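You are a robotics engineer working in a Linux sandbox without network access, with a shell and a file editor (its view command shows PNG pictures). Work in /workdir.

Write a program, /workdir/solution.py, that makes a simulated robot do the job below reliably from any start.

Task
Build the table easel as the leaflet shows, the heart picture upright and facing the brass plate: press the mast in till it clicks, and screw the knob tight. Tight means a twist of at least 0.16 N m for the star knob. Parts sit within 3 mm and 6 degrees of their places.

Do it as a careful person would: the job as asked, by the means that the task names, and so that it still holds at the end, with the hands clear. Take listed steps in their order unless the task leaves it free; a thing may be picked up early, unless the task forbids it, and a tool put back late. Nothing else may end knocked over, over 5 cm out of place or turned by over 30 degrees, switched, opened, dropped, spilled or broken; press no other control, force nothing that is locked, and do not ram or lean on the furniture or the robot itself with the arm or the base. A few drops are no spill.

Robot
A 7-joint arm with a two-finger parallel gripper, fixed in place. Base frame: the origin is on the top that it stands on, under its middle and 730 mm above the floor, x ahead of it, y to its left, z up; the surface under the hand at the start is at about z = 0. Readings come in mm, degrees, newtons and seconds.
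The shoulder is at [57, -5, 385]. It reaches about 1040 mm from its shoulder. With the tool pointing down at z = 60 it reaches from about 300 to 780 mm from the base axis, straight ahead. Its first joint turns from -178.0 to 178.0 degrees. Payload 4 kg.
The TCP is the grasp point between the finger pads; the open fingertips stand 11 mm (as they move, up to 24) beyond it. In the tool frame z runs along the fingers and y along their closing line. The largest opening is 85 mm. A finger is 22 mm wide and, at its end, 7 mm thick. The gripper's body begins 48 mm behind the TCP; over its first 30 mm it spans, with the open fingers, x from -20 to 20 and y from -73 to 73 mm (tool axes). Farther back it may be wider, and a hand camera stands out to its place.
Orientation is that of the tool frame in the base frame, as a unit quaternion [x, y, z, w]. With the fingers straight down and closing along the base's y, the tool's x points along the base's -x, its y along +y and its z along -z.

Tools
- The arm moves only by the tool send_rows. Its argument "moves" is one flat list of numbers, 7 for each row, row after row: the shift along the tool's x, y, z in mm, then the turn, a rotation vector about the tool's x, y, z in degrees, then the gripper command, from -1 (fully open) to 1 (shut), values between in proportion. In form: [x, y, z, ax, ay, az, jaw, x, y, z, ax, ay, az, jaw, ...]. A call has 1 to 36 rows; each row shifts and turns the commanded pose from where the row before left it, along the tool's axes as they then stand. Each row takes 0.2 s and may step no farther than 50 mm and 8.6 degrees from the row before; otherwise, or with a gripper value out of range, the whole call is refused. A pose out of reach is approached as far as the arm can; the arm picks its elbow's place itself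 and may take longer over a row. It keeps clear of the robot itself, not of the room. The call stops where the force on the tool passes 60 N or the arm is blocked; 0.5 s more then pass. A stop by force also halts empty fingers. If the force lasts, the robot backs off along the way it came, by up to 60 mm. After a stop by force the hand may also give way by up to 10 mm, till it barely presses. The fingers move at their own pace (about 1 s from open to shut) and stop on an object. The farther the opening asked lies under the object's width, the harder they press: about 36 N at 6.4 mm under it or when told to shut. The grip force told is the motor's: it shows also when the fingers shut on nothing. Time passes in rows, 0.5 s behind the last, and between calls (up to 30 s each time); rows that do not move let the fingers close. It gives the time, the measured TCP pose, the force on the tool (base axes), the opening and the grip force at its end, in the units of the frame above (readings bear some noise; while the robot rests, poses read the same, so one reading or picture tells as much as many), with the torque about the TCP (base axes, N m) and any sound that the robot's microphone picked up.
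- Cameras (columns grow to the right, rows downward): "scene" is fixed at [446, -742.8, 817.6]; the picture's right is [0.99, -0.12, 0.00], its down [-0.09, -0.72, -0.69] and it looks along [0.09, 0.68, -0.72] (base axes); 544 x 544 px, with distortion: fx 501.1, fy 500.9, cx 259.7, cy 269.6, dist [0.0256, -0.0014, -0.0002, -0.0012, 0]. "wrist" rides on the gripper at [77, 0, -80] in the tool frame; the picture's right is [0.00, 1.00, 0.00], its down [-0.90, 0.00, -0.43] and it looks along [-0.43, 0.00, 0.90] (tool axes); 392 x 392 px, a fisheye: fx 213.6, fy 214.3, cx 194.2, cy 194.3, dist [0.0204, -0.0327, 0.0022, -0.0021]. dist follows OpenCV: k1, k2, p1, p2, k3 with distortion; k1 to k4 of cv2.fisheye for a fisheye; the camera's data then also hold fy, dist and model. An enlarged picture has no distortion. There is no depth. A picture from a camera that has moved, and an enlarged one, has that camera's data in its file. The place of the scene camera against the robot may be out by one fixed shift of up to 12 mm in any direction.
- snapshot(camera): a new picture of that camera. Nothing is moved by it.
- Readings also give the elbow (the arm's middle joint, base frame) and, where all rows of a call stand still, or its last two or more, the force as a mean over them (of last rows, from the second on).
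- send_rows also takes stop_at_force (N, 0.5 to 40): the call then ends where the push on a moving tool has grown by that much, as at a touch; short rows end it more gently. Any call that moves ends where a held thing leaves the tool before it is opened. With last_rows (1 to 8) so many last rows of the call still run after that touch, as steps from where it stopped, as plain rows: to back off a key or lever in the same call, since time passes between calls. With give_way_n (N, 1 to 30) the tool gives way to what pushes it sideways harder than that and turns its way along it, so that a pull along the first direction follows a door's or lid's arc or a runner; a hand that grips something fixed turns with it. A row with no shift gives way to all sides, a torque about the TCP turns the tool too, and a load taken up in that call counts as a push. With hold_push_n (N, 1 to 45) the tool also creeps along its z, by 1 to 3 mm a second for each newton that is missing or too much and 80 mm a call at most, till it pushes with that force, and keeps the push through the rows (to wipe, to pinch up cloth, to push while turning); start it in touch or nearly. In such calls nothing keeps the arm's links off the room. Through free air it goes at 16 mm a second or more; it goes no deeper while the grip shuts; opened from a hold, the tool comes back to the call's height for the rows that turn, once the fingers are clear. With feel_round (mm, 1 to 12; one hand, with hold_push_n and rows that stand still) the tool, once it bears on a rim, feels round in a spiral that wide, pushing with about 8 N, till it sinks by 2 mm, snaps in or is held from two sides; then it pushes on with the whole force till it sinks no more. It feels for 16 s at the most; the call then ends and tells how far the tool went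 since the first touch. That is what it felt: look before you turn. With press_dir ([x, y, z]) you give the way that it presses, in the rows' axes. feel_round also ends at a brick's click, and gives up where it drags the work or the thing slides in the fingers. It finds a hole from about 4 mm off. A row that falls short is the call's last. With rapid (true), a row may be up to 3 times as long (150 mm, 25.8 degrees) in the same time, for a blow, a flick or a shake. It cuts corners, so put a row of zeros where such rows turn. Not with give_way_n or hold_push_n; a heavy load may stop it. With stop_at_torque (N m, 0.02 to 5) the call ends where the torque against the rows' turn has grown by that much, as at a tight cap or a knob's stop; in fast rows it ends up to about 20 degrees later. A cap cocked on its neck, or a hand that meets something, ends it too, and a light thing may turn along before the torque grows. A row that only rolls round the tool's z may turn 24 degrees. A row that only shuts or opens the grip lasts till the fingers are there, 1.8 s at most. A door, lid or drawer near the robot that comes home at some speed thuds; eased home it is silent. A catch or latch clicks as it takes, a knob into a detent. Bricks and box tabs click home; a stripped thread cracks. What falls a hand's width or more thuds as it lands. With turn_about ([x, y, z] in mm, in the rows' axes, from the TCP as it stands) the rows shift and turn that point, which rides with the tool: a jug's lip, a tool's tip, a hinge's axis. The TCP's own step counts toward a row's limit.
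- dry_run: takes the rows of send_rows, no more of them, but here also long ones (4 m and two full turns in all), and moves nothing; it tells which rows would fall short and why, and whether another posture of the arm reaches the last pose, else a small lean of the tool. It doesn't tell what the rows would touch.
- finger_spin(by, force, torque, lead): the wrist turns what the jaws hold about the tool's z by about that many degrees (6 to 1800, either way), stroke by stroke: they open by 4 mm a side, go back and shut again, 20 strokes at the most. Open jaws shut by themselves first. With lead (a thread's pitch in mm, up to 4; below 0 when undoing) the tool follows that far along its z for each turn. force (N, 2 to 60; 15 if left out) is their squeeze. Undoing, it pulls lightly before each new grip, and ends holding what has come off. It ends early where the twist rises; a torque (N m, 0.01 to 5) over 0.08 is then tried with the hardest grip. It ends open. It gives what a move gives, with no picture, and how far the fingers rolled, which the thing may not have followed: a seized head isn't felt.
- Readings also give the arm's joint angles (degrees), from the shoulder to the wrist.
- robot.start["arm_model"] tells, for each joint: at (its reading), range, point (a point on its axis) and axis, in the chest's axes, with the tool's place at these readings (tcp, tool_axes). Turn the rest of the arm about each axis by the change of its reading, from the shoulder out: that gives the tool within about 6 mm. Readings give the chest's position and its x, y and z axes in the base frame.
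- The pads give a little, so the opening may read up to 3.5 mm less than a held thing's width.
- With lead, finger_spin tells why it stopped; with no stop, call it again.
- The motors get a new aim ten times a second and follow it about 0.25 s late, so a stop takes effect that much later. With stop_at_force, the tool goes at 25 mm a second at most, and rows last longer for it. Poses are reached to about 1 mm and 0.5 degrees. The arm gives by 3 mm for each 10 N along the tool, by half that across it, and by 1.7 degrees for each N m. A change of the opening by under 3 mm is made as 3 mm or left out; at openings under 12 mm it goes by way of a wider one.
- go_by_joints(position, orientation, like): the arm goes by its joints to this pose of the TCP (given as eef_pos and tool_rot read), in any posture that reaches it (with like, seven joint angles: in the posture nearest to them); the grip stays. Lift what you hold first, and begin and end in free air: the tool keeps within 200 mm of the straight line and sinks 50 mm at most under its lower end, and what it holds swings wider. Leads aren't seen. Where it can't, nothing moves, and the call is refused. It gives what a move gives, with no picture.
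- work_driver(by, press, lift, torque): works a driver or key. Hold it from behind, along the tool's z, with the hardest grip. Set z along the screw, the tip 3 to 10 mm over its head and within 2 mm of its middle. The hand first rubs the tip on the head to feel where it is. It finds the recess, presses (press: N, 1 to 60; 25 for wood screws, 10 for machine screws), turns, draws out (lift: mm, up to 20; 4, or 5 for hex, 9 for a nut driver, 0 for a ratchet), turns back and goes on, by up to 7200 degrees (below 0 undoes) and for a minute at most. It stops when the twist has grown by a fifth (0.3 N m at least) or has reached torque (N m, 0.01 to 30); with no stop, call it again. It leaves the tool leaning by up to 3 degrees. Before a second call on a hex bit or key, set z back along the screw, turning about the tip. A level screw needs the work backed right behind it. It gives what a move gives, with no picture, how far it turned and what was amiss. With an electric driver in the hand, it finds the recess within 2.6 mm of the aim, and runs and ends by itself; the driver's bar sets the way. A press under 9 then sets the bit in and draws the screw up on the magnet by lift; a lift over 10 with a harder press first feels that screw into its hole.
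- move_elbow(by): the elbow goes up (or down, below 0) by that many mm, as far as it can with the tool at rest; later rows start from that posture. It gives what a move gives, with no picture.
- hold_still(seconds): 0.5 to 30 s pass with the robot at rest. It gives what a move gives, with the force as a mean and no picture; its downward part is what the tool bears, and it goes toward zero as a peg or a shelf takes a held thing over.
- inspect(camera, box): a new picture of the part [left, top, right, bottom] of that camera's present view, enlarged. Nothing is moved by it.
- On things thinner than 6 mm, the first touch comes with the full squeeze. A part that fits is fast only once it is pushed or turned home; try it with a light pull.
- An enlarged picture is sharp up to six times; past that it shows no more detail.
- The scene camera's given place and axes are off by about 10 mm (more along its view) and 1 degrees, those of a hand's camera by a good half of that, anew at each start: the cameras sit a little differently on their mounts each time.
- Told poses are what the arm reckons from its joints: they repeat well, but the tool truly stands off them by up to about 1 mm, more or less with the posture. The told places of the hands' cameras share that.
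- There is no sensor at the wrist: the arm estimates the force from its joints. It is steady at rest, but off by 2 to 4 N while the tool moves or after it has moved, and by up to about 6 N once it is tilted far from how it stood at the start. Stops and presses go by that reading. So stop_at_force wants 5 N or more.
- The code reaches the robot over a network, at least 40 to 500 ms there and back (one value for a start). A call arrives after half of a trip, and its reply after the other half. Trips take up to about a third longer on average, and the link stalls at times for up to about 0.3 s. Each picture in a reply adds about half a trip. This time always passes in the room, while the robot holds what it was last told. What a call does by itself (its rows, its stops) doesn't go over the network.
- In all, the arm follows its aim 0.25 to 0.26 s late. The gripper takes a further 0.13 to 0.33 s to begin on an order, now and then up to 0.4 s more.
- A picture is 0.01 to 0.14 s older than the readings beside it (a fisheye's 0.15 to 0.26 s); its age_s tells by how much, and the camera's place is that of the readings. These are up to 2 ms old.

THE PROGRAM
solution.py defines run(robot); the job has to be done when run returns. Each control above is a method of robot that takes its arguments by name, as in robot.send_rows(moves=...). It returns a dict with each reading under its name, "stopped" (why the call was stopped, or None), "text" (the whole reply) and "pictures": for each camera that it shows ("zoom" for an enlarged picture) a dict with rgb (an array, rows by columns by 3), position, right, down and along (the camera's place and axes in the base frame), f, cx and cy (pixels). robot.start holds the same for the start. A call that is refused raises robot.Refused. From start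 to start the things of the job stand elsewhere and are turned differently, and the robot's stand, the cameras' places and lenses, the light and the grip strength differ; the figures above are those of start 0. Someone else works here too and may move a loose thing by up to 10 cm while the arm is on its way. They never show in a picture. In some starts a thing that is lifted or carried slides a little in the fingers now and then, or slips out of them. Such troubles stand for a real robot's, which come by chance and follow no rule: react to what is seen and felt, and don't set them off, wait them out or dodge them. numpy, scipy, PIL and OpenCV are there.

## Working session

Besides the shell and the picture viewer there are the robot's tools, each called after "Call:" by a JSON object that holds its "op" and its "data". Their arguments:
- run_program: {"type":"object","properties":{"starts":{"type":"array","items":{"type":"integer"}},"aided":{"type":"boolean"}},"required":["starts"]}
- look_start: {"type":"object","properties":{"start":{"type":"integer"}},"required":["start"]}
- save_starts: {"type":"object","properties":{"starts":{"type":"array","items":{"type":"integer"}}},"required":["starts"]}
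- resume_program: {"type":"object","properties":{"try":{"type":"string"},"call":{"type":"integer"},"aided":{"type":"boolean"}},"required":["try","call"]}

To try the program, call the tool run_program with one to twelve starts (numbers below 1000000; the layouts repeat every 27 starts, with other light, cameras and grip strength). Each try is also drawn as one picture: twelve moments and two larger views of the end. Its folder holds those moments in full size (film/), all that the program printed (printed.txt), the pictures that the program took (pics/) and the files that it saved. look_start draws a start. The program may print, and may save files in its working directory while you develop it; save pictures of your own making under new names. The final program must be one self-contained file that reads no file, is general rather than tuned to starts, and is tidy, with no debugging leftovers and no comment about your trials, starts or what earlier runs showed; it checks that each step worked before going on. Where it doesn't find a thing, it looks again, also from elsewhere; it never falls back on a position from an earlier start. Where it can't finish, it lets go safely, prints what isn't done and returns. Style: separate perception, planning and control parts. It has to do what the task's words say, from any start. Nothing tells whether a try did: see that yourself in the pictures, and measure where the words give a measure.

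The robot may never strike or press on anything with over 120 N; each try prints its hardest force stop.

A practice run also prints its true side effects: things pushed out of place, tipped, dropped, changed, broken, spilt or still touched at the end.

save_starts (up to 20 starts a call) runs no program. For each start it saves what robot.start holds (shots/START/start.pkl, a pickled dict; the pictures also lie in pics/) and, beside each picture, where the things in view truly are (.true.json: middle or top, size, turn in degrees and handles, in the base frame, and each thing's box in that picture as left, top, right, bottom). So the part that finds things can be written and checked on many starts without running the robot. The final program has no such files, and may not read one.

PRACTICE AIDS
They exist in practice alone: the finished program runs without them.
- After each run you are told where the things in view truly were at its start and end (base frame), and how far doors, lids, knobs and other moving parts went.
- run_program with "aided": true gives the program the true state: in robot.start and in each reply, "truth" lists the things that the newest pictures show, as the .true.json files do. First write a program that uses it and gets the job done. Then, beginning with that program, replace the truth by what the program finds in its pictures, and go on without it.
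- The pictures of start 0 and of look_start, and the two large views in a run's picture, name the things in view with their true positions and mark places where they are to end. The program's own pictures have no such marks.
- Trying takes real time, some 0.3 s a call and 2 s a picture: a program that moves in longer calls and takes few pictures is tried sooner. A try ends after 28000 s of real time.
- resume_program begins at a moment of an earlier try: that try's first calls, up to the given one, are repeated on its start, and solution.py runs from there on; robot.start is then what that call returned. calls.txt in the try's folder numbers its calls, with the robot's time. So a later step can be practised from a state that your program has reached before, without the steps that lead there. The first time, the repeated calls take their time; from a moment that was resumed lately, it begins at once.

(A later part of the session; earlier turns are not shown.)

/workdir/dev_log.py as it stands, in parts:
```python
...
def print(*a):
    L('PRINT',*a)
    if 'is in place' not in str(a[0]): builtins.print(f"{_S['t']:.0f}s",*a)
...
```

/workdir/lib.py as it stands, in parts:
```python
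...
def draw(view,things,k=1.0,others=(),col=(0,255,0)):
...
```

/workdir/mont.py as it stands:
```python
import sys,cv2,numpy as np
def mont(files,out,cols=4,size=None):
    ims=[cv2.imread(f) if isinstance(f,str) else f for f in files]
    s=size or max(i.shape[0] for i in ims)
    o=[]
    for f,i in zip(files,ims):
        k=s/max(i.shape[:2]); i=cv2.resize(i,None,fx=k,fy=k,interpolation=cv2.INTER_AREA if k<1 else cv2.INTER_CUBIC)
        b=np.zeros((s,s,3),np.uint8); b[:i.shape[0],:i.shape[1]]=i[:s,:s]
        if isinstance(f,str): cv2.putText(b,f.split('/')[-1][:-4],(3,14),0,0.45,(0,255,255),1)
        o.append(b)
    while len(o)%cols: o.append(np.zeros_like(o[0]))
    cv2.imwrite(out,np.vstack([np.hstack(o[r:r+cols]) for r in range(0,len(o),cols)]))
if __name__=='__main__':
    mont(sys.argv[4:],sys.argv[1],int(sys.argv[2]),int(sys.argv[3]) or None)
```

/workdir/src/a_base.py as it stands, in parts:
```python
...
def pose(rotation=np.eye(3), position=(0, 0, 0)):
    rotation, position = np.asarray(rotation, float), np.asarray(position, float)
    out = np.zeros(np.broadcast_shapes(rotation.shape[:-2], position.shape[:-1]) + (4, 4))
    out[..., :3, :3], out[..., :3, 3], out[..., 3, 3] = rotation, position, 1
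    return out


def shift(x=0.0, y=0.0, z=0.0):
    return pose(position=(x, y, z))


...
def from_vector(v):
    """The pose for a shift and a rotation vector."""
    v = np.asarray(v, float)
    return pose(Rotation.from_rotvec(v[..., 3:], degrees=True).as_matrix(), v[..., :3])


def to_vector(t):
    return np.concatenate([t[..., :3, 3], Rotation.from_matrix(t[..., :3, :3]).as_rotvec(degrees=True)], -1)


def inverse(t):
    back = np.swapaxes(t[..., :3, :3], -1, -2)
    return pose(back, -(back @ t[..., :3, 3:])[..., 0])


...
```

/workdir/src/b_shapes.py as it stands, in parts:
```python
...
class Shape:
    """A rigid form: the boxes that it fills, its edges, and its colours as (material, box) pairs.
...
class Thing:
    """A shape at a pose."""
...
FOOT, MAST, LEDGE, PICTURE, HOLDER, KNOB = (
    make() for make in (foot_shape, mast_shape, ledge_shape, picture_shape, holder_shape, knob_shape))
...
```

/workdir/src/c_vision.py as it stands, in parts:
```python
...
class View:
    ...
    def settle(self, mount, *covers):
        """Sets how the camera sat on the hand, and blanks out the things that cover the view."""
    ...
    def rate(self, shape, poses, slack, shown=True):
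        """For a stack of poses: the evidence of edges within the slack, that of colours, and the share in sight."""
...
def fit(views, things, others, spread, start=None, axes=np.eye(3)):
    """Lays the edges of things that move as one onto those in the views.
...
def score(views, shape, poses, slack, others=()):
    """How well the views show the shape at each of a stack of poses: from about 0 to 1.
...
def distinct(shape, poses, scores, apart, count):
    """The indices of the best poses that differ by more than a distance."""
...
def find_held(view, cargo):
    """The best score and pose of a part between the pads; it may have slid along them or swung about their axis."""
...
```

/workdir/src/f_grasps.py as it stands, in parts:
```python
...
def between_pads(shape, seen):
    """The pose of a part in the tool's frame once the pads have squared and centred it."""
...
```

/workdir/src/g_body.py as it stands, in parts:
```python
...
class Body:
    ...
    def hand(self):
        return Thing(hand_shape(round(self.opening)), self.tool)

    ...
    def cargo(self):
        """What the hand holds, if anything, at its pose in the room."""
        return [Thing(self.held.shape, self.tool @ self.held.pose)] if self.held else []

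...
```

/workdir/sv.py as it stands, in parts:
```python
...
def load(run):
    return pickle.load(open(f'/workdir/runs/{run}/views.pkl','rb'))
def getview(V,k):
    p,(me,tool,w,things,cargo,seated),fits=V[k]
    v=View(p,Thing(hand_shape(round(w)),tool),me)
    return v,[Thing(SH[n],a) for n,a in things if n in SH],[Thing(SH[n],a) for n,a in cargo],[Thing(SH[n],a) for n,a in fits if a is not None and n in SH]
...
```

```bash
cd /workdir && cat src/i_job.py dev_log.py dev_noscrew.py lg.sh ed.py; cat sv.py | head -80
```

```text
class Builder:
    """Does the steps of the leaflet."""

    TRIES = 8
    DITHER = ((0, 0), (0, 0), (1.2, 0), (-1.2, 0), (0, 1.2), (0, -1.2))
    LEAD, TIGHT_HEIGHT, TWIST, SPINS = 1.25, 194, 0.28, 6

    def __init__(self, robot):
        self.body = Body(robot)
        self.scene, self.eyes = self.body.scene, Eyes(self.body)
        self.misses, self.blocks, self.unloaded = 0, 0, np.zeros(3)

    def build(self):
        body, scene = self.body, self.scene
        body.line(shift(z=max(0, 350 - body.tool[2, 3])) @ body.tool)
        self.eyes.take_stock()
        for shape in STEPS:
            self.mount(shape)
            print(f"The {shape.name} is in place.")
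        scene.seated.pop()
        self.tighten()
        scene.seated.append(KNOB)

    def mount(self, shape):
        """Works on a part until it sits in its place."""
        self.misses, lost = 0, shape not in self.scene.parts
        for _ in range(self.TRIES):
            try:
                if lost:
                    self.eyes.recover(shape)
                    lost = False
                if not self.body.held:
                    self.pick(shape)
                if self.bring(shape):
                    return self.scene.seated.append(shape)
            except Setback as setback:
                print(f"The {shape.name}: {setback}.")
                lost = isinstance(setback, Lost) or not (self.body.held or shape in self.scene.parts)
                self.blocks += isinstance(setback, Blocked)
                if self.blocks > 1:
                    break
        raise Setback(f"the {shape.name} could not be fitted")

    def approach(self, shape):
        """Brings the open hand before a part; gives the path to take it on, the width to grip and the fingers' play."""
        body, scene, looked = self.body, self.scene, False
        for _ in range(6):
            handling, thing = Handling(scene, shape), scene.parts[shape]
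            grasp = handling.grasp(thing.pose, body.tool)
            if grasp is None and looked:
                raise Setback("there is no way to take it")
            if grasp is None:
                self.eyes.go_and_see(thing.middle, 260)
            else:
                tool, width, play = grasp
                path = handling.path(thing.pose, tool, handling.lift())
                if looked and body.near(path[0]):
                    return path, width, play
                body.travel(path)
                body.grip(width + play)
            looked = self.eyes.look(shape) is not None
            if not looked:
                self.eyes.recover(shape)
        raise Setback("it keeps showing elsewhere")

    def pick(self, shape):
        body = self.body
        (back, on, raised), width, play = self.approach(shape)
        body.grip(width + play)
        body.line(back)
        body.line(on, stop_at_force=12)
        if gap(body.tool, on)[0] > 3.5:
            body.line(back, 100)
            raise Setback("the hand met something on the way to it")
        body.grip(0)
        if not -4 < body.opening - width < 3:
            body.grip(width + play)
            body.line(back, 100)
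            raise Setback("the fingers didn't shut on it")
        self.unloaded, at = body.force, self.scene.parts.pop(shape).pose
        body.held, body.held_width = Thing(shape, between_pads(shape, inverse(body.tool) @ at)), width
        if body.line(raised, stop_at_force=14) or not self.eyes.look_in_hand():
            body.line(on, stop_at_force=14)
            self.let_go(play)
            raise Setback("it didn't come away as it should")

    def bring(self, shape):
        """Puts the held part in its seat or, if its grasp doesn't suit that, on a free spot; tells whether it sits."""
        body, scene, looked = self.body, self.scene, False
        for _ in range(5):
            handling, tool = Handling(scene, shape), inverse(body.held.pose)
            goal, final = handling.destination(tool, body.held_width, body.tool)
            rise = handling.hover(goal) if final else handling.lift()
            path = handling.path(goal, tool, rise, handling.twist * final)[::-1]
            if looked and body.near(path[0]):
                break
            body.travel(path)
            self.eyes.look_in_hand()
            looked = not final or self.eyes.look_at_easel() is not None
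            if not looked:
                self.eyes.recover(FOOT)
        else:
            raise Setback("its place keeps showing elsewhere")
        play = np.clip(handling.play(goal, tool, body.held_width, rise, held=True), 9, 24)
        if not final:
            self.lower(goal, 3, slack=4)
            self.let_go(play)
            return False
        seat, _, entry = STEPS[shape]
        self.lower(goal @ shift(*self.DITHER[self.misses % len(self.DITHER)]), entry, 4.5 if shape in (MAST, PICTURE) else 2.5)
        if shape is MAST:
            self.press_home(goal)
        if shape is KNOB:
            body.line(goal @ turn(Z, handling.twist) @ inverse(goal) @ shift(z=-1.2) @ body.aim)
        self.let_go(play)
        if not self.eyes.sits(shape, seat) and shape not in (MAST, KNOB):
            raise Setback("it doesn't show in its place")
        return True

    def lower(self, goal, entry, slack):
        """Lowers the held part along the goal's z axis until it bears; it meets its mate at the entry's height."""
        body, up = self.body, goal[:3, 2]
        aside, height, checks = np.zeros(3), entry + 4, 0

        def tool_at(level):
            return pose(position=level * up + aside) @ goal @ inverse(body.held.pose)

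        body.line(tool_at(height), 40)
        self.unloaded = body.force
        while checks < 3:
            body.line(tool_at(-8), stop_at_force=6 + 1.5 * checks)
            off = (body.cargo[0].pose - goal)[:3, 3]
            if abs(off @ up) >= slack:
                self.eyes.look_in_hand()
                off = (body.cargo[0].pose - goal)[:3, 3]
            checks += off @ up > height - 3
            height = off @ up
            if height < slack:
                break
            push = body.force - self.unloaded
            aside = off - height * up + np.clip(0.1 * (push - (push @ up) * up), -0.5, 0.5)
            body.line(tool_at(height + 2), 20)
        if not -6 < height < slack:
            self.misses += 1
            body.line(tool_at(entry + Handling.HOVER), 25)
            raise Setback(f"it ended {height:+.0f} mm from the height of its place")

    def press_home(self, goal):
        """Presses the mast down until its catch clicks."""
        body = self.body
        for force in (22, 14, 14):
            if body.reading.get("heard"):
                return
            body.line(pose(position=-10 * goal[:3, 2]) @ body.aim, 8, stop_at_force=force)
        if not body.reading.get("heard"):
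            self.ease()
            body.line(pose(position=Handling(self.scene, MAST).hover(goal)) @ body.tool, stop_at_force=10)
            raise Setback("it didn't click")

    def tighten(self):
        """Takes the knob on its stud squarely and turns it down until it is tight."""
        body, scene = self.body, self.scene
        back, on = path = Handling(scene, KNOB).turning(scene.seat(KNOB), body.tool[:3, 1], body.tool)
        body.travel(path)
        body.grip(body.held_width + 14)
        body.line(on, stop_at_force=12)
        for _ in range(self.SPINS):
            reply = body.call("finger_spin", by=900, force=15, torque=self.TWIST, lead=self.LEAD)
            if "twist" in (reply["stopped"] or "") and on[2, 3] - body.tool[2, 3] > 5:
                break
        else:
            raise Setback("the knob doesn't get tight")
        self.let_go(20)
        self.eyes.sits(KNOB, shift(*STEPS[KNOB][0][:2, 3], self.TIGHT_HEIGHT))

    def ease(self, keep=2):
        """Takes the push off the part, but for so many newtons."""
        body = self.body
        if body.force[2] - self.unloaded[2] > keep + 2:
            body.line(shift(z=body.tool[2, 3] - body.aim[2, 3] - 0.3 * keep) @ body.aim, 20)

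    def let_go(self, play):
        body = self.body
        if body.held:
            self.ease()
            self.scene.parts[body.held.shape], body.held = body.cargo[0], None
        body.grip(body.held_width + play)
        body.line(body.aim @ shift(z=-Handling.BACK), 100)

    def finish(self):
        """Puts down whatever is still held, and takes the hand clear."""
        body = self.body
        try:
            if body.held:
                handling, tool = Handling(self.scene, body.held.shape), inverse(body.held.pose)
                spot = handling.stopover(tool, body.held_width, True)
                if spot is not None:
                    body.travel(handling.path(spot, tool, handling.lift())[::-1])
                self.unloaded = body.force
                body.line(shift(z=self.scene.table - 2 - body.cargo[0].corners[:, 2].min()) @ body.tool, stop_at_force=8)
                self.let_go(14)
            for _, free, _ in self.scene.exits(body.tool, body.posture, body.load):
                if self.scene.room(apply(free, body.load)) > 45:
                    body.line(free)
                    break
        except Setback as setback:
            print(f"Clearing the hand: {setback}.")


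def run(robot):
    builder = Builder(robot)
    try:
        builder.build()
    except Setback as trouble:
        missing = ", ".join(shape.name for shape in STEPS if shape not in builder.scene.seated)
        print(f"Giving up: {trouble}. Not fitted: {missing}.")
    builder.finish()
# ---- development wrapper ----
import pickle,time,os,traceback,builtins
np.set_printoptions(precision=1,suppress=True,linewidth=200)
_L=open('log.txt','w'); _S={'truth':{},'views':[],'t':0}
SCREW=globals().get('SCREW',True)
NM={'foot':'easel foot','mast':'easel mast','ledge':'easel ledge','picture':'heart picture','top holder':'top holder','star knob':'star knob'}
def L(*a): builtins.print(f"{_S['t']:5.0f}",*a,file=_L,flush=True)
def print(*a):
    L('PRINT',*a)
    if 'is in place' not in str(a[0]): builtins.print(f"{_S['t']:.0f}s",*a)
def err(shape,at):
    t=_S['truth'].get(NM.get(shape.name))
    if t is None or at is None: return ''
    return f"err {apply(at,shape.middle)-t['centre']} yaw {(azimuth(at[:3,0])-t['yaw']+180/shape.turns)%(360/shape.turns)-180/shape.turns:.1f} tilt {angle(at[:3,2],Z):.1f}/{t['tilt']}"
_search=search
def search(views,shape,*a,**k):
    t0=time.process_time(); m,at=_search(views,shape,*a,**k)
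    if len(a)>6 and a[6]==0: return m,at
    if shape is LEAFLET: L('leaflet',[t['centre']+[t['yaw']] for n,t in _S['truth'].items() if 'leaf' in n],azimuth(at[:3,0]))
    L(f"  search {shape.name} n={len(views)} v{len(_S['views'])-1} {m:.2f}",None if at is None else apply(at,shape.middle),err(shape,at),f"{time.process_time()-t0:.0f}s"); _S['views'][-1][2].append((shape.name,at)); return m,at
_me=true_mount
def true_mount(*a):
    r=_me(*a); L('  mount',to_vector(inverse(a[0])@r[0]),'misfit',round(r[2],1),err(FOOT,r[1])); return r
def wrap(cls,name,after):
    f=getattr(cls,name)
    def g(s,*a,**k):
        pre=(s.body.held.pose if getattr(getattr(s,'body',None),'held',None) else None); r=f(s,*a,**k); after(s,a,r,pre); return r
    setattr(cls,name,g)
def _w(s,a,r,pre): _S['views'].append(({'rgb':r.rgb.astype('u1'),'f':r.lens[0,0],'cx':r.lens[0,2],'cy':r.lens[1,2]},(s.mount,s.body.tool,s.body.opening,[(t.shape.name,t.pose) for t in s.scene.things()],[(t.shape.name,t.pose) for t in s.body.cargo],([h.name for h in s.scene.seated],dict(_S['truth']))),[])); _S['v']=r
wrap(Eyes,'window',_w)
def _h(s,a,r,pre):
    c=s.body.cargo[0]; P=pose(position=apply(pre,c.shape.middle)); _S['views'][-1][2].append((c.shape.name,c.pose))
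    L(f"  in hand v{len(_S['views'])-1}",to_vector(inverse(P)@s.body.held.pose@inverse(pre)@P),f"{score([_S['v']],c.shape,c.pose[None],.3)[0]:.2f}",err(c.shape,c.pose))
wrap(Eyes,'look_in_hand',_h)
def _e(s,a,r,pre):
    F=s.scene.parts[FOOT].pose; _S['views'][-1][2][:]=[(h.name,s.scene.parts[h].pose) for h in [FOOT]+s.scene.seated]
    L(f"  easel v{len(_S['views'])-1} {score([_S['v']],s.scene.easel().shape,F[None],.5,s.body.cargo)[0]:.2f}",err(FOOT,F),*[f"{h.name} {to_vector(inverse(F@STEPS[h][0])@s.scene.parts[h].pose)}" for h in s.scene.seated])
wrap(Eyes,'look_at_easel',_e)
def _s(s,a,r,pre):
    p=s.scene.parts[a[0]].pose; _S['views'][-1][2].append((a[0].name,p))
    L(f"  sits v{len(_S['views'])-1}",r,to_vector(inverse(s.scene.parts[FOOT].pose@a[1])@p),f"{score([_S['v']],a[0],p[None],.3,s.scene.things(a[0]))[0]:.2f}",err(a[0],p))
wrap(Eyes,'sits',_s)
wrap(Handling,'grasp',lambda s,a,r,p:L('GRASP none') if r is None else L('GRASP',s.shape.name,apply(r[0],Z*(fingertip(r[1])-8)),f"lean {angle((a[0]@r[0])[:3,2],-Z):.0f} w{r[1]} +{r[2]}"))
wrap(Handling,'destination',lambda s,a,r,p:L('DEST',r[0][:3,3],r[1]))
_line=Body.line
def line(s,goal,speed=200,**k):
    d=gap(s.tool,goal)[0]
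    try: return _line(s,goal,speed,**k)
    finally:
      if 0<k.get('stop_at_force',0)<12 or s.reading['stopped'] or s.reading.get('heard') or gap(s.tool,goal)[0]>1.8 or np.abs(s.force).max()>5: L(f"    line {d:.0f}",float(k.get('stop_at_force',0)) or '','off',(s.tool-goal)[:3,3],f"{gap(s.tool,goal)[1]:.1f} F",s.force,'STOP' if 'as much as' in (s.reading['stopped'] or '') else s.reading['stopped'] or '',s.reading.get('heard') or '')
Body.line=line
if not SCREW:
    Builder.TIGHT_HEIGHT=201.3; _call=Body.call
    def _c(s,control,**a):
        if control!='finger_spin': return _call(s,control,**a)
        s.line(shift(z=-5.3)@s.aim); return {'stopped':'twist'}
    Body.call=_c
_run=run
def run(robot):
    class R:
        Refused=robot.Refused; start=robot.start
        def __getattr__(s,k):
            def f(**a):
                try: r=getattr(robot,k)(**a)
                except robot.Refused as e: L('    REFUSED',k,e); raise
                _S['t']=r.get('clock',_S['t'])
                for t in r.get('truth',[]): _S['truth'][t['name']]=t
                if k=='go_by_joints': L('    swing',np.array(r['eef_pos']).round(),np.array(r['joint angles']).round(),'dq',np.abs(np.array(r['joint angles'])-a['like']).max().round(),r['stopped'] or '',r.get('heard') or '')
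                elif k=='finger_spin': L('    spin',r['eef_pos'],r['stopped'],'|',' '.join(l for l in r['text'].splitlines() if 'roll' in l)[:250])
                elif k=='send_rows' and not any(a['moves'][:6]) and (a['moves'][6]==1 or r.get('heard')): L('    grip',r['gripper_width'],r['grasp_force'],r['contact_force'],r.get('heard') or '')
                return r
            return f
    try: _run(R())
    except Exception: L(traceback.format_exc()); builtins.print(traceback.format_exc()[-500:])
    pickle.dump(_S['views'],open('views.pkl','wb'))
SCREW=False
#!/bin/bash
# lg.sh RUN_START [from-pattern]
sed -n "/${2:-.}/,\$p" /workdir/runs/$1/log.txt | sed 's/  */ /g; s/\[ /[/g; s/ \]/]/g' | cut -c1-${W:-150}
def sub(f,a,b,n=1):
    p=f'/workdir/{f}'; s=open(p).read(); assert s.count(a)>=1,(f,a); assert n==0 or s.count(a)==n,(f,a,s.count(a)); open(p,'w').write(s.replace(a,b))
def subdef(f,start,end,b):
    p=f'/workdir/{f}'; s=open(p).read(); assert s.count(start)==1,(f,start,s.count(start)); i=s.index(start); j=s.index(end,i+len(start)) if end else len(s); open(p,'w').write(s[:i]+b+s[j:])
# usage: sv.py RUN_START v1 v2 ... -> v/sv.png
import sys
from lib import *
SH={s.name:s for s in (FOOT,MAST,LEDGE,PICTURE,HOLDER,KNOB,LEAFLET,MAT,*RACKS.values())}
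def load(run):
    return pickle.load(open(f'/workdir/runs/{run}/views.pkl','rb'))
def getview(V,k):
    p,(me,tool,w,things,cargo,seated),fits=V[k]
    v=View(p,Thing(hand_shape(round(w)),tool),me)
    return v,[Thing(SH[n],a) for n,a in things if n in SH],[Thing(SH[n],a) for n,a in cargo],[Thing(SH[n],a) for n,a in fits if a is not None and n in SH]
if __name__=='__main__':
    V=load(sys.argv[1]); ims=[]
    for a in sys.argv[2:]:
        raw=a.endswith('r'); k=int(a.rstrip('r'))
        v,things,cargo,fits=getview(V,k)
        im=draw(v,[] if raw else fits,640/v.size,cargo)
        cv2.putText(im,a,(5,20),0,.7,(0,0,255),2); ims.append(im)
    n=min(3,len(ims)); 
    while len(ims)%n: ims.append(ims[0]*0)
    cv2.imwrite('v/sv.png',np.vstack([np.hstack(ims[i:i+n]) for i in range(0,len(ims),n)]))
def getscene(run,k):
    V=load(run); p,(me,tool,w,things,cargo,seated),fits=V[k]; S=dict(SH,wall=WALL,pedestal=PEDESTAL.shape)
    sc=Scene(Arm(pickle.load(open(f'/workdir/shots/{int(run.split("start")[1])%27}/start.pkl','rb')))); sc.fixed=[]
    for n,a in things:
        if S[n] in STEPS or S[n] is FOOT: sc.parts[S[n]]=Thing(S[n],a)
        else: sc.fixed.append(Thing(S[n],a))
    sc.seated=[S[n] for n in seated[0]]; sc.table=sc.parts[FOOT].pose[2,3]
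    return sc,tool,w,[Thing(S[n],a) for n,a in cargo]
```

```bash
cd /workdir && ls shots/0 shots/0/pics; python3 -c "
import json,glob
for f in glob.glob('shots/0/pics/*scene*.true.json'):
    d=json.load(open(f))
    for t in (d if isinstance(d,list) else d.get('things',d)): print({k:v for k,v in t.items() if k!='box'})
"; cat lib.py reg.py; ls runs | tail -20
```

```text
shots/0:
pics
start.pkl

shots/0/pics:
000_scene.json
000_scene.png
000_scene.true.json
000_wrist.json
000_wrist.png
000_wrist.true.json
{'name': 'easel foot', 'centre': [472.0, -79.0, 26.0], 'size': [180.0, 120.0, 52.0], 'yaw': -122.0, 'tilt': 0, 'foot_top_z': [0.0, 52.0]}
{'name': 'easel ledge', 'centre': [200.0, -223.0, 18.0], 'size': [140.0, 53.0, 18.0], 'yaw': -166.0, 'tilt': 0, 'foot_top_z': [9.0, 27.0]}
{'name': 'heart picture', 'centre': [749.0, 106.0, 68.0], 'size': [117.0, 16.0, 117.0], 'yaw': 40.0, 'tilt': 0, 'foot_top_z': [9.0, 126.0]}
{'name': 'top holder', 'centre': [624.0, 92.0, 18.0], 'size': [56.0, 53.0, 18.0], 'yaw': 37.0, 'tilt': 0, 'foot_top_z': [9.0, 27.0]}
{'name': 'easel mast', 'centre': [333.0, -258.0, 95.0], 'size': [22.0, 14.0, 172.0], 'yaw': 55.0, 'tilt': 0, 'foot_top_z': [9.0, 181.0]}
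{'name': 'star knob', 'centre': [296.0, -329.0, 20.0], 'size': [32.0, 32.0, 21.0], 'yaw': 1.0, 'tilt': 0, 'foot_top_z': [9.0, 30.0]}
{'name': 'easel leaflet', 'centre': [360.0, 219.0, 133.0], 'size': [420.0, 193.0, 265.0], 'yaw': 45.0, 'tilt': 0, 'foot_top_z': [0.0, 265.0]}
{'name': 'picture board', 'centre': [712.0, 180.0, 15.0], 'size': [250.0, 240.0, 29.0], 'yaw': 40.0, 'tilt': 0, 'foot_top_z': [0.0, 29.0]}
import glob,pickle,sys,time
for f in sorted(glob.glob('/workdir/src/[a-y]_*.py')): exec(compile(open(f).read(),f,'exec'))
from mont import mont
np.set_printoptions(precision=2,suppress=True,linewidth=170)
NAMES={'easel foot':FOOT,'easel mast':MAST,'easel ledge':LEDGE,'heart picture':PICTURE,'top holder':HOLDER,'star knob':KNOB}
def truepose(t):
    n=t['name']; T=shift(*t['centre'])@turn(Z,t['yaw'])
    if 'leaflet' in n: return T@shift(0,-95,-t['centre'][2])@LEAFLET_LEAN
    if 'board' in n: return T@shift(0,0,-t['centre'][2])
    return T@shift(*-NAMES[n].middle)
def draw(view,things,k=1.0,others=(),col=(0,255,0)):
    im=cv2.resize((255*(view.rgb[:,:,::-1]/255.)**.8*(0.5+0.5*view.open[...,None])).astype('u1'),None,fx=k,fy=k,interpolation=cv2.INTER_CUBIC)
    for t in things:
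        if not t.shape.edges: continue
        P=apply(t.pose,along(np.array(t.shape.edges),4/view.project(t.middle)[1].clip(.2,8))[0]); P=P[~hidden(view,list(things)+list(others),P)]
        for p in view.project(P)[0]:
            if np.abs(p).max()<2000: cv2.circle(im,tuple(np.round(((p+.5)*k-.5)*16).astype(int)),8,col,-1,cv2.LINE_AA,4)
    return im
# regression on stored close looks and in-hand views
from sv import *
import re,collections
NM={'foot':'easel foot','mast':'easel mast','ledge':'easel ledge','picture':'heart picture','top holder':'top holder','star knob':'star knob'}
R=collections.defaultdict(list)
for run in sys.argv[2:]:
    run=run.replace('runs/','').rstrip('/'); V=load(run); log=open(f'runs/{run}/log.txt').read()
    jobs=[('hand',None,int(m)) for m in re.findall(r'in hand v(\d+)',log)][:14]+[('look',n,int(m)) for n,m in re.findall(r'search ([a-z ]+) n=1 v(\d+)',log)][:14]
    for kind,n,k in jobs:
        v,things,cargo,fits=getview(V,k)
        c=cargo[0] if kind=='hand' else next((t for t in things if t.shape.name==n),None)
        if c is None or c.shape is FOOT or not re.search(sys.argv[1],c.shape.name+kind): continue
        t=V[k][1][5][1][NM[c.shape.name]]; sh=c.shape; p=c.pose
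        if sh is PICTURE and t['tilt']<20 and abs((azimuth(p[:3,0])-t['yaw']+180)%360-180)>90: p=p@turn(Z,180)
        if kind=='hand':
            v.settle(V[k][1][0]); m,at=find_held(v,Thing(sh,v.hand.pose@between_pads(sh,inverse(v.hand.pose)@p)))
        else:
            sc=Scene(None); sc.fixed=[x for x in things if x.shape not in STEPS]; sc.table=0.6
            rest=min(RESTS[sh],key=lambda r: angle(r[2,:3],p[2,:3]))
            m,at=search([v],sh,[rest],sc.ground,apply(p,sh.middle),50,[p],[x for x in things if x.shape is not sh],5,turned_from(sh,p))
        if at is None: continue
        e=apply(at,sh.middle)-t['centre']-(0,0,.6); te=abs(angle(at[:3,2],Z)-t['tilt']); ye=abs((azimuth(at[:3,0])-t['yaw']+180/sh.turns)%(360/sh.turns)-180/sh.turns)
        R[sh.name,kind].append((m,np.linalg.norm(e),te,ye))
        if (np.linalg.norm(e)>2.8 or te>2 or (ye>3 and sh is not KNOB)) and t['tilt']<20: print(run,kind,sh.name,k,f'{m:.2f}',e,f"{angle(at[:3,2],Z):.1f}/{t['tilt']} {ye:.0f}")
for k,r in sorted(R.items()):
    r=np.array(r); print(k,len(r),'merit min/med',r[:,0].min().round(2),np.median(r[:,0]).round(2),'med',np.median(r[:,1:],0),'p90',np.percentile(r[:,1:],90,axis=0))
013_start22
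014_start13
015_start0
015_start13
015_start15
015_start22
016_start0
016_start13
016_start15
016_start22
016_start26
016_start4
016_start7
016_start9
017_start0
017_start13
017_start22
017_start26
017_start4
017_start9
```

```bash
cd /workdir && W=170 ./lg.sh 017_start13 "GRASP mast" | head -60
```

```text
 50 GRASP mast [0. 0. 132.] lean 0 w14 +32
 76 swing [484. -164. 242.] [-22. 30. -1. 99. 1. 51. -104.] dq 1.0 
 78 search mast n=1 v12 0.47 [484.4 -164.1 95.2] err [-0.6 -0.1 0.2] yaw 0.2 tilt 0.2/0 1s
 78 GRASP mast [0. 0. 132.] lean 0 w14 +32
 87 grip 14.1 22.6 [-1.3, -0.9, -1.2] 
 90 in hand v13 [0.1 0.4 -0.2 0. 0. -0.] 0.44 err [-0. -0. 0.3] yaw 0.1 tilt 0.5/0
 90 DEST [628.6 63.4 30.4] True
 96 swing [629. 63. 272.] [30. 48. 49. 71. -35. 76. -158.] dq 1.0 
 98 in hand v14 [3.9 -0.5 0.2 -0. 1.8 0.] 0.40 err [-3.9 0.1 1.4] yaw -0.1 tilt 1.7/0
 98 easel v15 0.34 err [-0.8 0.5 0.3] yaw -0.1 tilt 0.0/0
 98 DEST [628.6 63.5 30.3] True
 102 line 34 6.0 off [0.6 -0.1 30.6] 0.2 F [-1.3 0.4 0.6] STOP 
 103 in hand v16 [0.2 0.6 1. 0. 1.3 -0.] 0.39 err [-3.9 1.2 -0.2] yaw -0.1 tilt 1.2/1
 105 line 31 6.0 off [0.3 -0.3 29.2] 0.3 F [-1.9 0.7 0.2] STOP 
 106 in hand v17 [-3.8 -0.1 -0. 0. -2.5 -0.] 0.45 err [-0.9 1.5 0.7] yaw -0.1 tilt 2.2/2
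 109 line 31 7.5 off [-0.1 0.3 29.7] 0.3 F [-2.3 0.5 1.3] STOP 
 110 in hand v18 [0.2 0. -0.1 -0. 0.2 0.] 0.47 err [-0.9 1.1 0.2] yaw -0.1 tilt 0.3/0
 113 line 32 9.0 off [0. -0.1 29.4] 0.4 F [-1.1 -1.1 1.2] STOP 
 114 in hand v19 [0.5 0. -0.3 -0. 0.5 0.] 0.47 err [-0.9 0.4 0.1] yaw -0.1 tilt 0.8/1
 117 PRINT The mast: it ended +22 mm from the height of its place.
 117 DEST [628.6 63.5 30.3] True
 119 in hand v20 [-0.1 -0. 0.1 -0. 0. -0.] 0.46 err [-0.6 1. 0.5] yaw -0.1 tilt 0.3/0
 119 easel v21 0.35 err [-0.9 0.5 0.1] yaw -0.1 tilt 0.1/0
 119 DEST [628.5 63.6 30.1] True
 123 line 33 6.0 off [0.3 -0.2 9.5] 0.3 F [-3.1 -1.9 0.1] STOP 
 125 line 10 22.0 off [2.5 -0.5 9.2] 0.4 F [-3.9 -1.1 12.5] 
 128 line 19 14.0 off [2.5 0.2 12.] 0.6 F [-6.6 -2.2 19.4] snap
 133 easel v22 0.31 err [-0.6 0.6 0.1] yaw -0.1 tilt 0.1/0
 133 sits v23 True [-3.1 0.2 -0.1 0.1 1.3 -0.2] 0.45 err [1.1 0.8 0.] yaw -0.3 tilt 1.2/0
 133 PRINT The mast is in place.
 133 GRASP ledge [50. 0. 12.] lean 15 w52.8 +32
 152 swing [479. -95. 116.] [-15. 48. -0. 94. -4. 52. -9.] dq 0.0 
 155 search ledge n=1 v24 0.57 [412.3 -61. 18.5] err [0.3 -0. 0.5] yaw 0.1 tilt 0.0/0 1s
 155 GRASP ledge [50. 0. 12.] lean 15 w52.8 +32
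 168 grip 52.8 22.4 [-2.4, -0.3, 1.7] 
 171 in hand v25 [-0.2 0.3 -0.1 0. 0. 0.] 0.49 err [0.3 -0.4 0.7] yaw 0.1 tilt 0.2/0
 171 DEST [630.8 74.2 52.] True
 186 swing [552. 67. 356.] [44. 21. 49. 100. -22. 51. -164.] dq 1.0 
 188 in hand v26 [-0. 0.1 0. -0. -0. 0.] 0.54 err [-0.3 1. 0.7] yaw 0.4 tilt 1.1/1
 188 easel v27 0.41 err [-0.1 1.1 -0.4] yaw -0.1 tilt 0.0/0 mast [0. 0. 0. 0. -0. -0.1]
 188 DEST [628.5 74.6 51.7] True
 193 line 162 6.0 off [0. 0.5 146.8] 0.3 F [-1.1 0.8 -1.7] STOP 
 194 in hand v28 [-0.7 -0. -3.3 0. -3.6 -0.] 0.52 err [-0.5 1.2 0.3] yaw -0.1 tilt 3.6/3
 197 line 152 6.0 off [0.2 -0.1 147.1] 0.1 F [-0.6 1.6 0.6] STOP 
 198 in hand v29 [0.1 -0. -0.2 -0. -0.1 0.] 0.53 err [-0. 0.9 0.9] yaw -0.1 tilt 0.2/0
 200 line 149 6.0 off [0.3 0.1 146.9] 0.1 F [-0.5 0.8 -1.6] STOP 
 202 in hand v30 [-0.3 0. -1.2 0. -1.4 -0.] 0.53 err [0.1 1. 0.1] yaw -0.1 tilt 1.3/1
 204 line 150 7.5 off [-0.4 -0.2 145.9] 0.3 F [-2.9 0.9 -0.2] STOP 
 206 in hand v31 [0. -0. -2.2 -0. -2. -0.] 0.50 err [-0.2 1.6 0.7] yaw -0.1 tilt 2.2/2
 208 line 151 9.0 off [-0.2 0.2 146.4] 0.5 F [-0.2 0.6 0.] STOP 
 209 in hand v32 [0.2 0.1 -5.4 0. -5.9 -0.] 0.44 err [-0.1 0.9 0.4] yaw 0.1 tilt 5.6/5
 213 PRINT The ledge: it ended +144 mm from the height of its place.
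 213 DEST [600. -75. 0.4] False
 253 swing [575. -33. 163.] [-4. 43. -1. 92. 4. 44. 120.] dq 1.0 
 256 in hand v33 [-0.1 0. 0.1 -0. 0. 0.] 0.47 err [0.8 1. 0.5] yaw 0.3 tilt 0.5/0
 256 DEST [600. -75. 0.4] False
 278 line 15 6.0 off [0.5 -0.4 8.2] 0.2 F [-1.8 1.5 1.] STOP 
 281 GRASP ledge [50. 0. 12.] lean 15 w52.8 +24
 296 swing [562. -11. 217.] [-9. 37. -25. 98. 40. 49. 82.] dq 0.0 
 299 search ledge n=1 v34 0.53 [599.7 -75.2 9.3] err [0.7 0.8 0.3] yaw -0.2 tilt 0.1/0 1s
```

```bash
cd /workdir && export OMP_NUM_THREADS=1 OPENBLAS_NUM_THREADS=1 && python3 sv.py 017_start13 13 14 20 13r 14r 20r
```

```text
(no output)
```

View /workdir/v/sv.png

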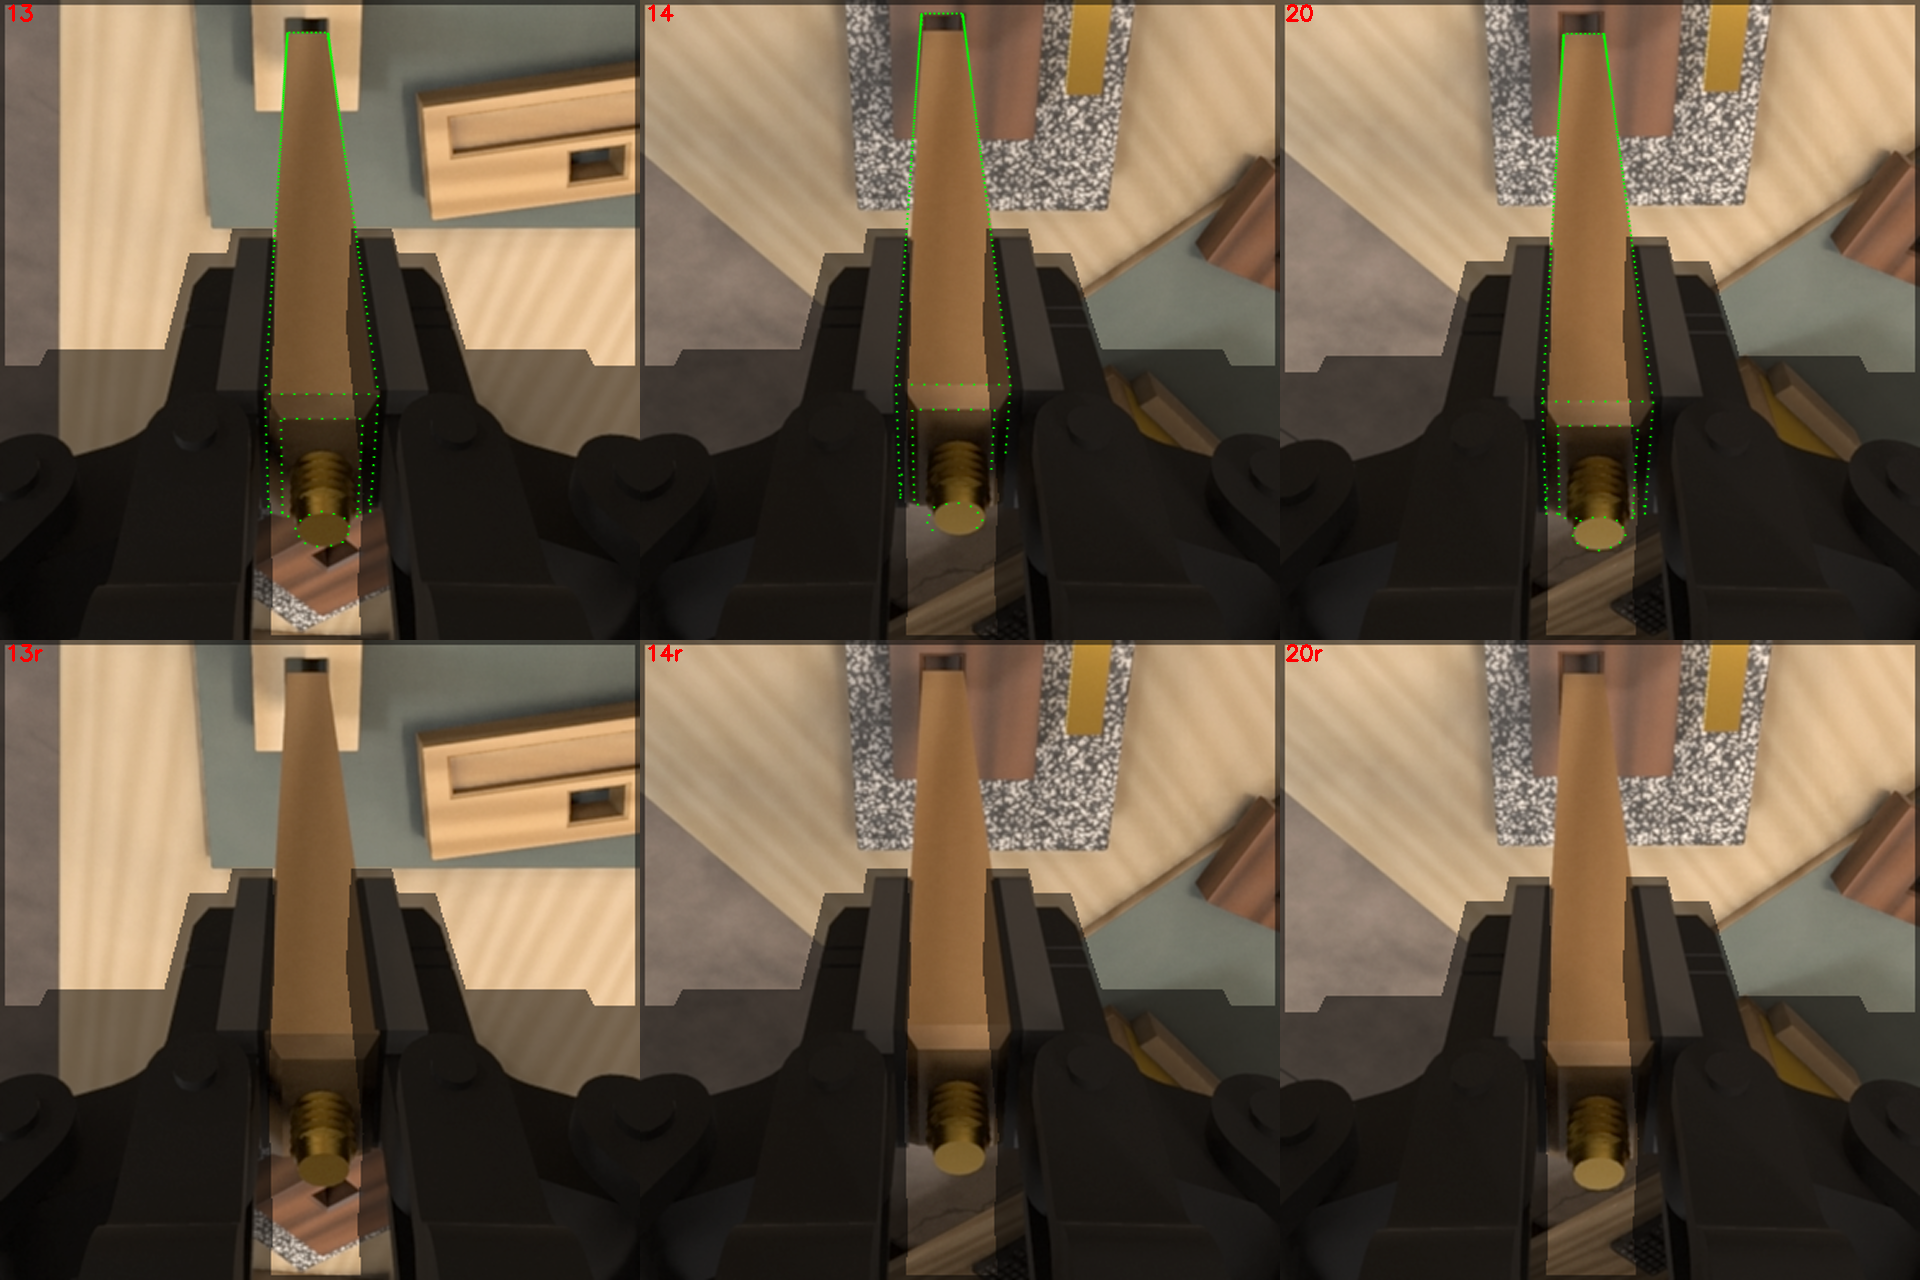

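```bash
cd /workdir && export OMP_NUM_THREADS=1 OPENBLAS_NUM_THREADS=1 && cat > t6.py <<'E'
from sv import *
ims=[]
for run,k in (('017_start13',14),('016_start22',14),('017_start13',16)):
    V=load(run); v,things,cargo,fits=getview(V,k); v.settle(V[k][1][0])
    c=cargo[0]; hand=v.hand
    fingers=[Thing(Shape("pads", hand.shape.boxes[[0, 1, 4, 5]]), hand.pose)]
    p=v.hand.pose@between_pads(MAST,inverse(v.hand.pose)@c.pose)
    spread = (1.5, 0.4, 1.5, 0.06, 1.5, 0.06)
    f=fit([v],[Thing(MAST,p)],fingers,spread,axes=hand.pose[:3,:3])[0]
    m,b=find_held(v,Thing(MAST,p))
    for n,a in (('prior',c.pose),('pads',p),('fit',f),('best',b)):
        print(run,k,n,to_vector(inverse(hand.pose)@a)[:3],to_vector(inverse(c.pose)@a),v.rate(MAST,a[None],.3)[:,0],score([v],MAST,a[None],.3,fingers))
    ims+= [draw(v,[Thing(MAST,f)],640/v.size)]
cv2.imwrite('v/sv.png',np.hstack(ims))
E
python3 t6.py
```

```text
017_start13 14 prior [  0.22   0.39 148.14] [0. 0. 0. 0. 0. 0.] [0.39 0.86 1.  ] [0.31]
017_start13 14 pads [  0.22  -0.   148.14] [ 0.   -0.39  0.    0.02 -0.   -0.  ] [0.4  0.86 1.  ] [0.31]
017_start13 14 fit [  0.63   0.41 148.38] [-0.41  0.02 -0.24  0.    0.3   0.  ] [0.42 0.86 1.  ] [0.34]
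017_start13 14 best [  6.79  -0.06 148.32] [-6.57 -0.45 -0.16  0.02  1.76  0.  ] [0.52 0.86 1.  ] [0.4]
016_start22 14 prior [ -0.21  -0.2  148.05] [0. 0. 0. 0. 0. 0.] [0.38 0.91 1.  ] [0.31]
016_start22 14 pads [ -0.21  -0.   148.05] [ 0.  -0.2  0.  -0.  -0.   0. ] [0.4  0.91 1.  ] [0.32]
016_start22 14 fit [  0.48  -0.15 148.47] [ 0.69 -0.06 -0.41 -0.01 -0.69  0.  ] [0.41 0.91 1.  ] [0.33]
016_start22 14 best [ -1.29  -0.08 154.82] [-1.07 -0.13 -6.77  0.   -1.12  0.  ] [0.56 0.91 1.  ] [0.45]
017_start13 16 prior [  6.79  -0.06 148.32] [0. 0. 0. 0. 0. 0.] [0.37 0.86 1.  ] [0.28]
017_start13 16 pads [  6.79  -0.   148.32] [ 0.    0.06  0.    0.    0.   -0.  ] [0.37 0.86 1.  ] [0.28]
017_start13 16 fit [  9.22  -0.06 148.05] [-2.44  0.    0.2  -0.    0.92  0.  ] [0.49 0.86 1.  ] [0.38]
017_start13 16 best [  8.98   0.53 149.26] [-2.16  0.59 -1.   -0.02  1.3   0.  ] [0.51 0.86 1.  ] [0.39]
```

View /workdir/v/sv.png

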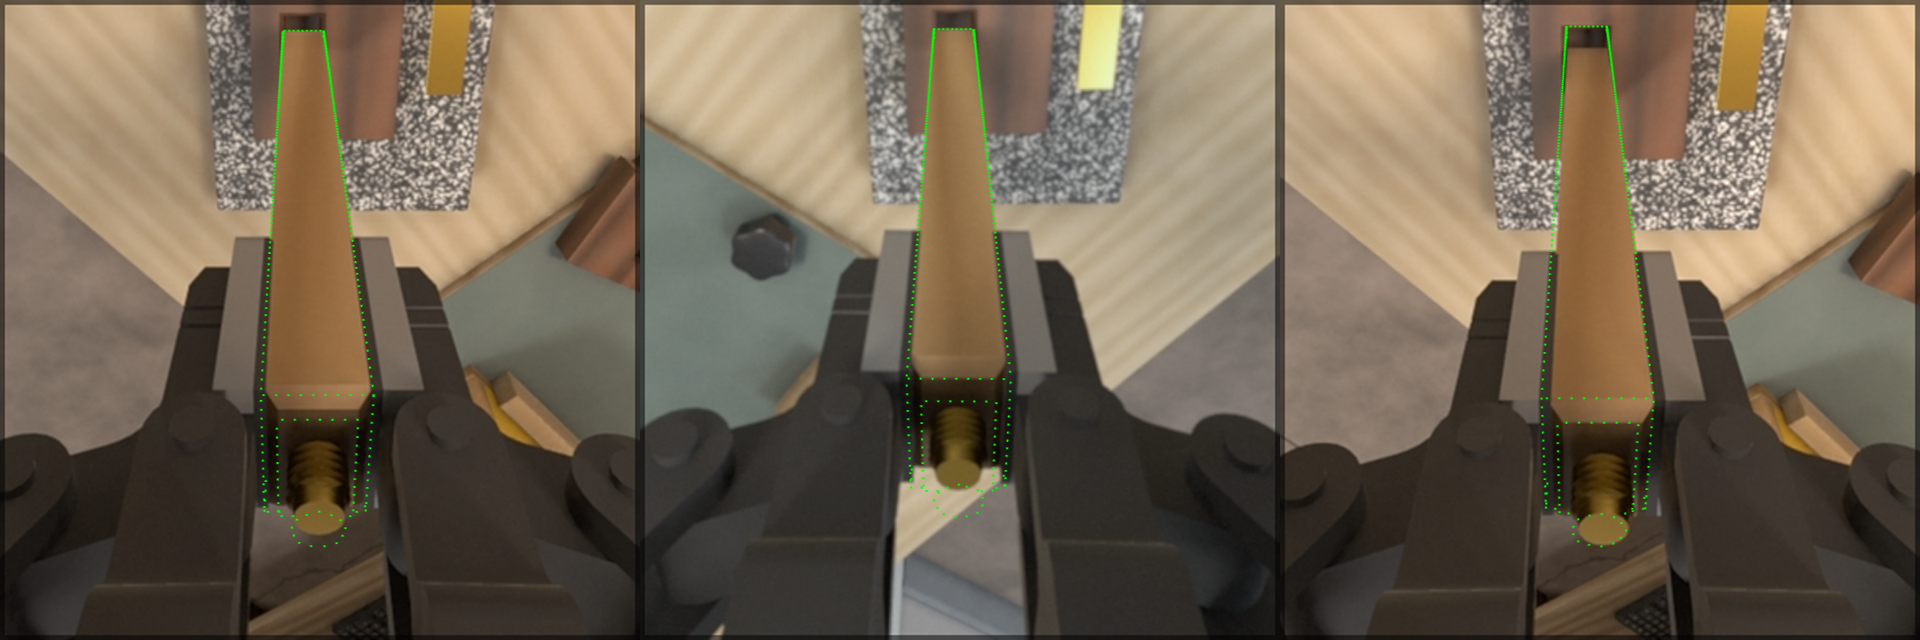

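```bash
cd /workdir && export OMP_NUM_THREADS=1 OPENBLAS_NUM_THREADS=1 && cat > t6.py <<'E'
from sv import *
ims=[]
for run,k in (('017_start13',14),('016_start22',14),('017_start13',16)):
    V=load(run); v,things,cargo,fits=getview(V,k); v.settle(V[k][1][0])
    c=cargo[0]; hand=v.hand
    fingers=[Thing(Shape("pads", hand.shape.boxes[[0, 1, 4, 5]]), hand.pose)]
    p=v.hand.pose@between_pads(MAST,inverse(v.hand.pose)@c.pose)
    spread = (1.5, 0.4, 1.5, 0.06, 1.5, 0.06)
    pads=hand.pose @ shift(z=hand.shape.high[2] - 8)
    sl=np.array([(x,0,z,0,s,0) for x in np.arange(-3,3.1,.5) for z in np.arange(-3,9,.5) for s in np.arange(-5,5,.5)])
    P=pads@from_vector(sl)@inverse(pads)@p
    sc=score([v],MAST,P,.5,fingers)
    for j in distinct(MAST,P,sc,2.5,5):
        f=fit([v],[Thing(MAST,P[j])],fingers,spread,axes=hand.pose[:3,:3])[0]
        print(run,k,sl[j],sc[j].round(2),to_vector(inverse(pads)@f@inverse(p)@pads),v.rate(MAST,f[None],.3)[:,0],score([v],MAST,f[None],.3,fingers))
    print(V[k][1][5][1]['easel mast'],c.middle)
E
python3 t6.py
```

```text
017_start13 14 [2.5 0.  0.  0.  1.5 0. ] 0.4 [ 3.16 -0.19 -0.5  -0.    1.55 -0.  ] [0.52 0.86 1.  ] [0.4]
017_start13 14 [ 2.   0.  -0.5  0.  -0.5  0. ] 0.39 [ 0.73  0.5   0.62  0.03 -0.18 -0.  ] [0.52 0.86 1.  ] [0.42]
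017_start13 14 [0.  0.  1.5 0.  0.  0. ] 0.37 [ 0.02  0.52  1.41  0.03  0.02 -0.  ] [0.57 0.86 1.  ] [0.44]
017_start13 14 [1.  0.  2.  0.  2.5 0. ] 0.37 [ 1.37  0.57  1.49  0.01  2.11 -0.  ] [0.51 0.86 1.  ] [0.4]
017_start13 14 [3.  0.  0.5 0.  3.  0. ] 0.35 [ 3.29 -0.21 -0.6  -0.01  1.54 -0.  ] [0.52 0.86 1.  ] [0.4]
{'name': 'easel mast', 'centre': [628.0, 63.0, 159.0], 'size': [22.0, 14.0, 172.0], 'yaw': 4.0, 'tilt': 0, 'foot_top_z': [73.0, 244.0]} [628.02  63.87 160.56]
016_start22 14 [-2.5  0.   7.   0.   3.   0. ] 0.46 [-2.04 -0.05  6.79 -0.    3.4   0.  ] [0.55 0.91 1.  ] [0.44]
016_start22 14 [-3.   0.   6.   0.   0.5  0. ] 0.46 [-2.38 -0.11  5.4   0.    0.71 -0.  ] [0.55 0.91 1.  ] [0.44]
016_start22 14 [-3.   0.   4.   0.   3.5  0. ] 0.45 [-2.65 -0.14  4.48 -0.01  3.97  0.  ] [0.52 0.91 1.  ] [0.41]
016_start22 14 [-0.5  0.   5.   0.   3.   0. ] 0.44 [-0.43 -0.12  5.12 -0.01  2.9  -0.  ] [0.53 0.91 1.  ] [0.42]
016_start22 14 [-2.5  0.   6.   0.   1.5  0. ] 0.43 [-2.12 -0.11  5.22  0.    0.64 -0.  ] [0.55 0.91 1.  ] [0.44]
{'name': 'easel mast', 'centre': [503.0, -100.0, 157.0], 'size': [22.0, 14.0, 172.0], 'yaw': 173.0, 'tilt': 0, 'foot_top_z': [71.0, 243.0]} [502.88 -99.91 160.85]
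017_start13 16 [-1.  0. -1.  0. -2.  0.] 0.38 [-1.51  0.49 -0.26  0.04 -1.67 -0.  ] [0.5  0.86 1.  ] [0.38]
017_start13 16 [ 0.5  0.  -0.5  0.   0.5  0. ] 0.38 [ 1.21 -0.25 -1.16  0.    0.64 -0.  ] [0.51 0.86 1.  ] [0.39]
017_start13 16 [-1.5  0.   0.   0.   1.5  0. ] 0.37 [-1.11 -0.01 -0.16  0.    1.6  -0.  ] [0.49 0.86 1.  ] [0.38]
017_start13 16 [-2.5  0.   1.   0.  -1.5  0. ] 0.36 [-2.52  0.53  0.85  0.04 -1.38 -0.  ] [0.57 0.86 1.  ] [0.44]
017_start13 16 [-0.5  0.  -2.5  0.   1.5  0. ] 0.34 [-0.94 -0.26 -2.21 -0.    1.76  0.  ] [0.46 0.86 1.  ] [0.35]
{'name': 'easel mast', 'centre': [633.0, 63.0, 138.0], 'size': [22.0, 14.0, 172.0], 'yaw': 4.0, 'tilt': 1, 'foot_top_z': [52.0, 224.0]} [629.33  63.56 138.84]
```

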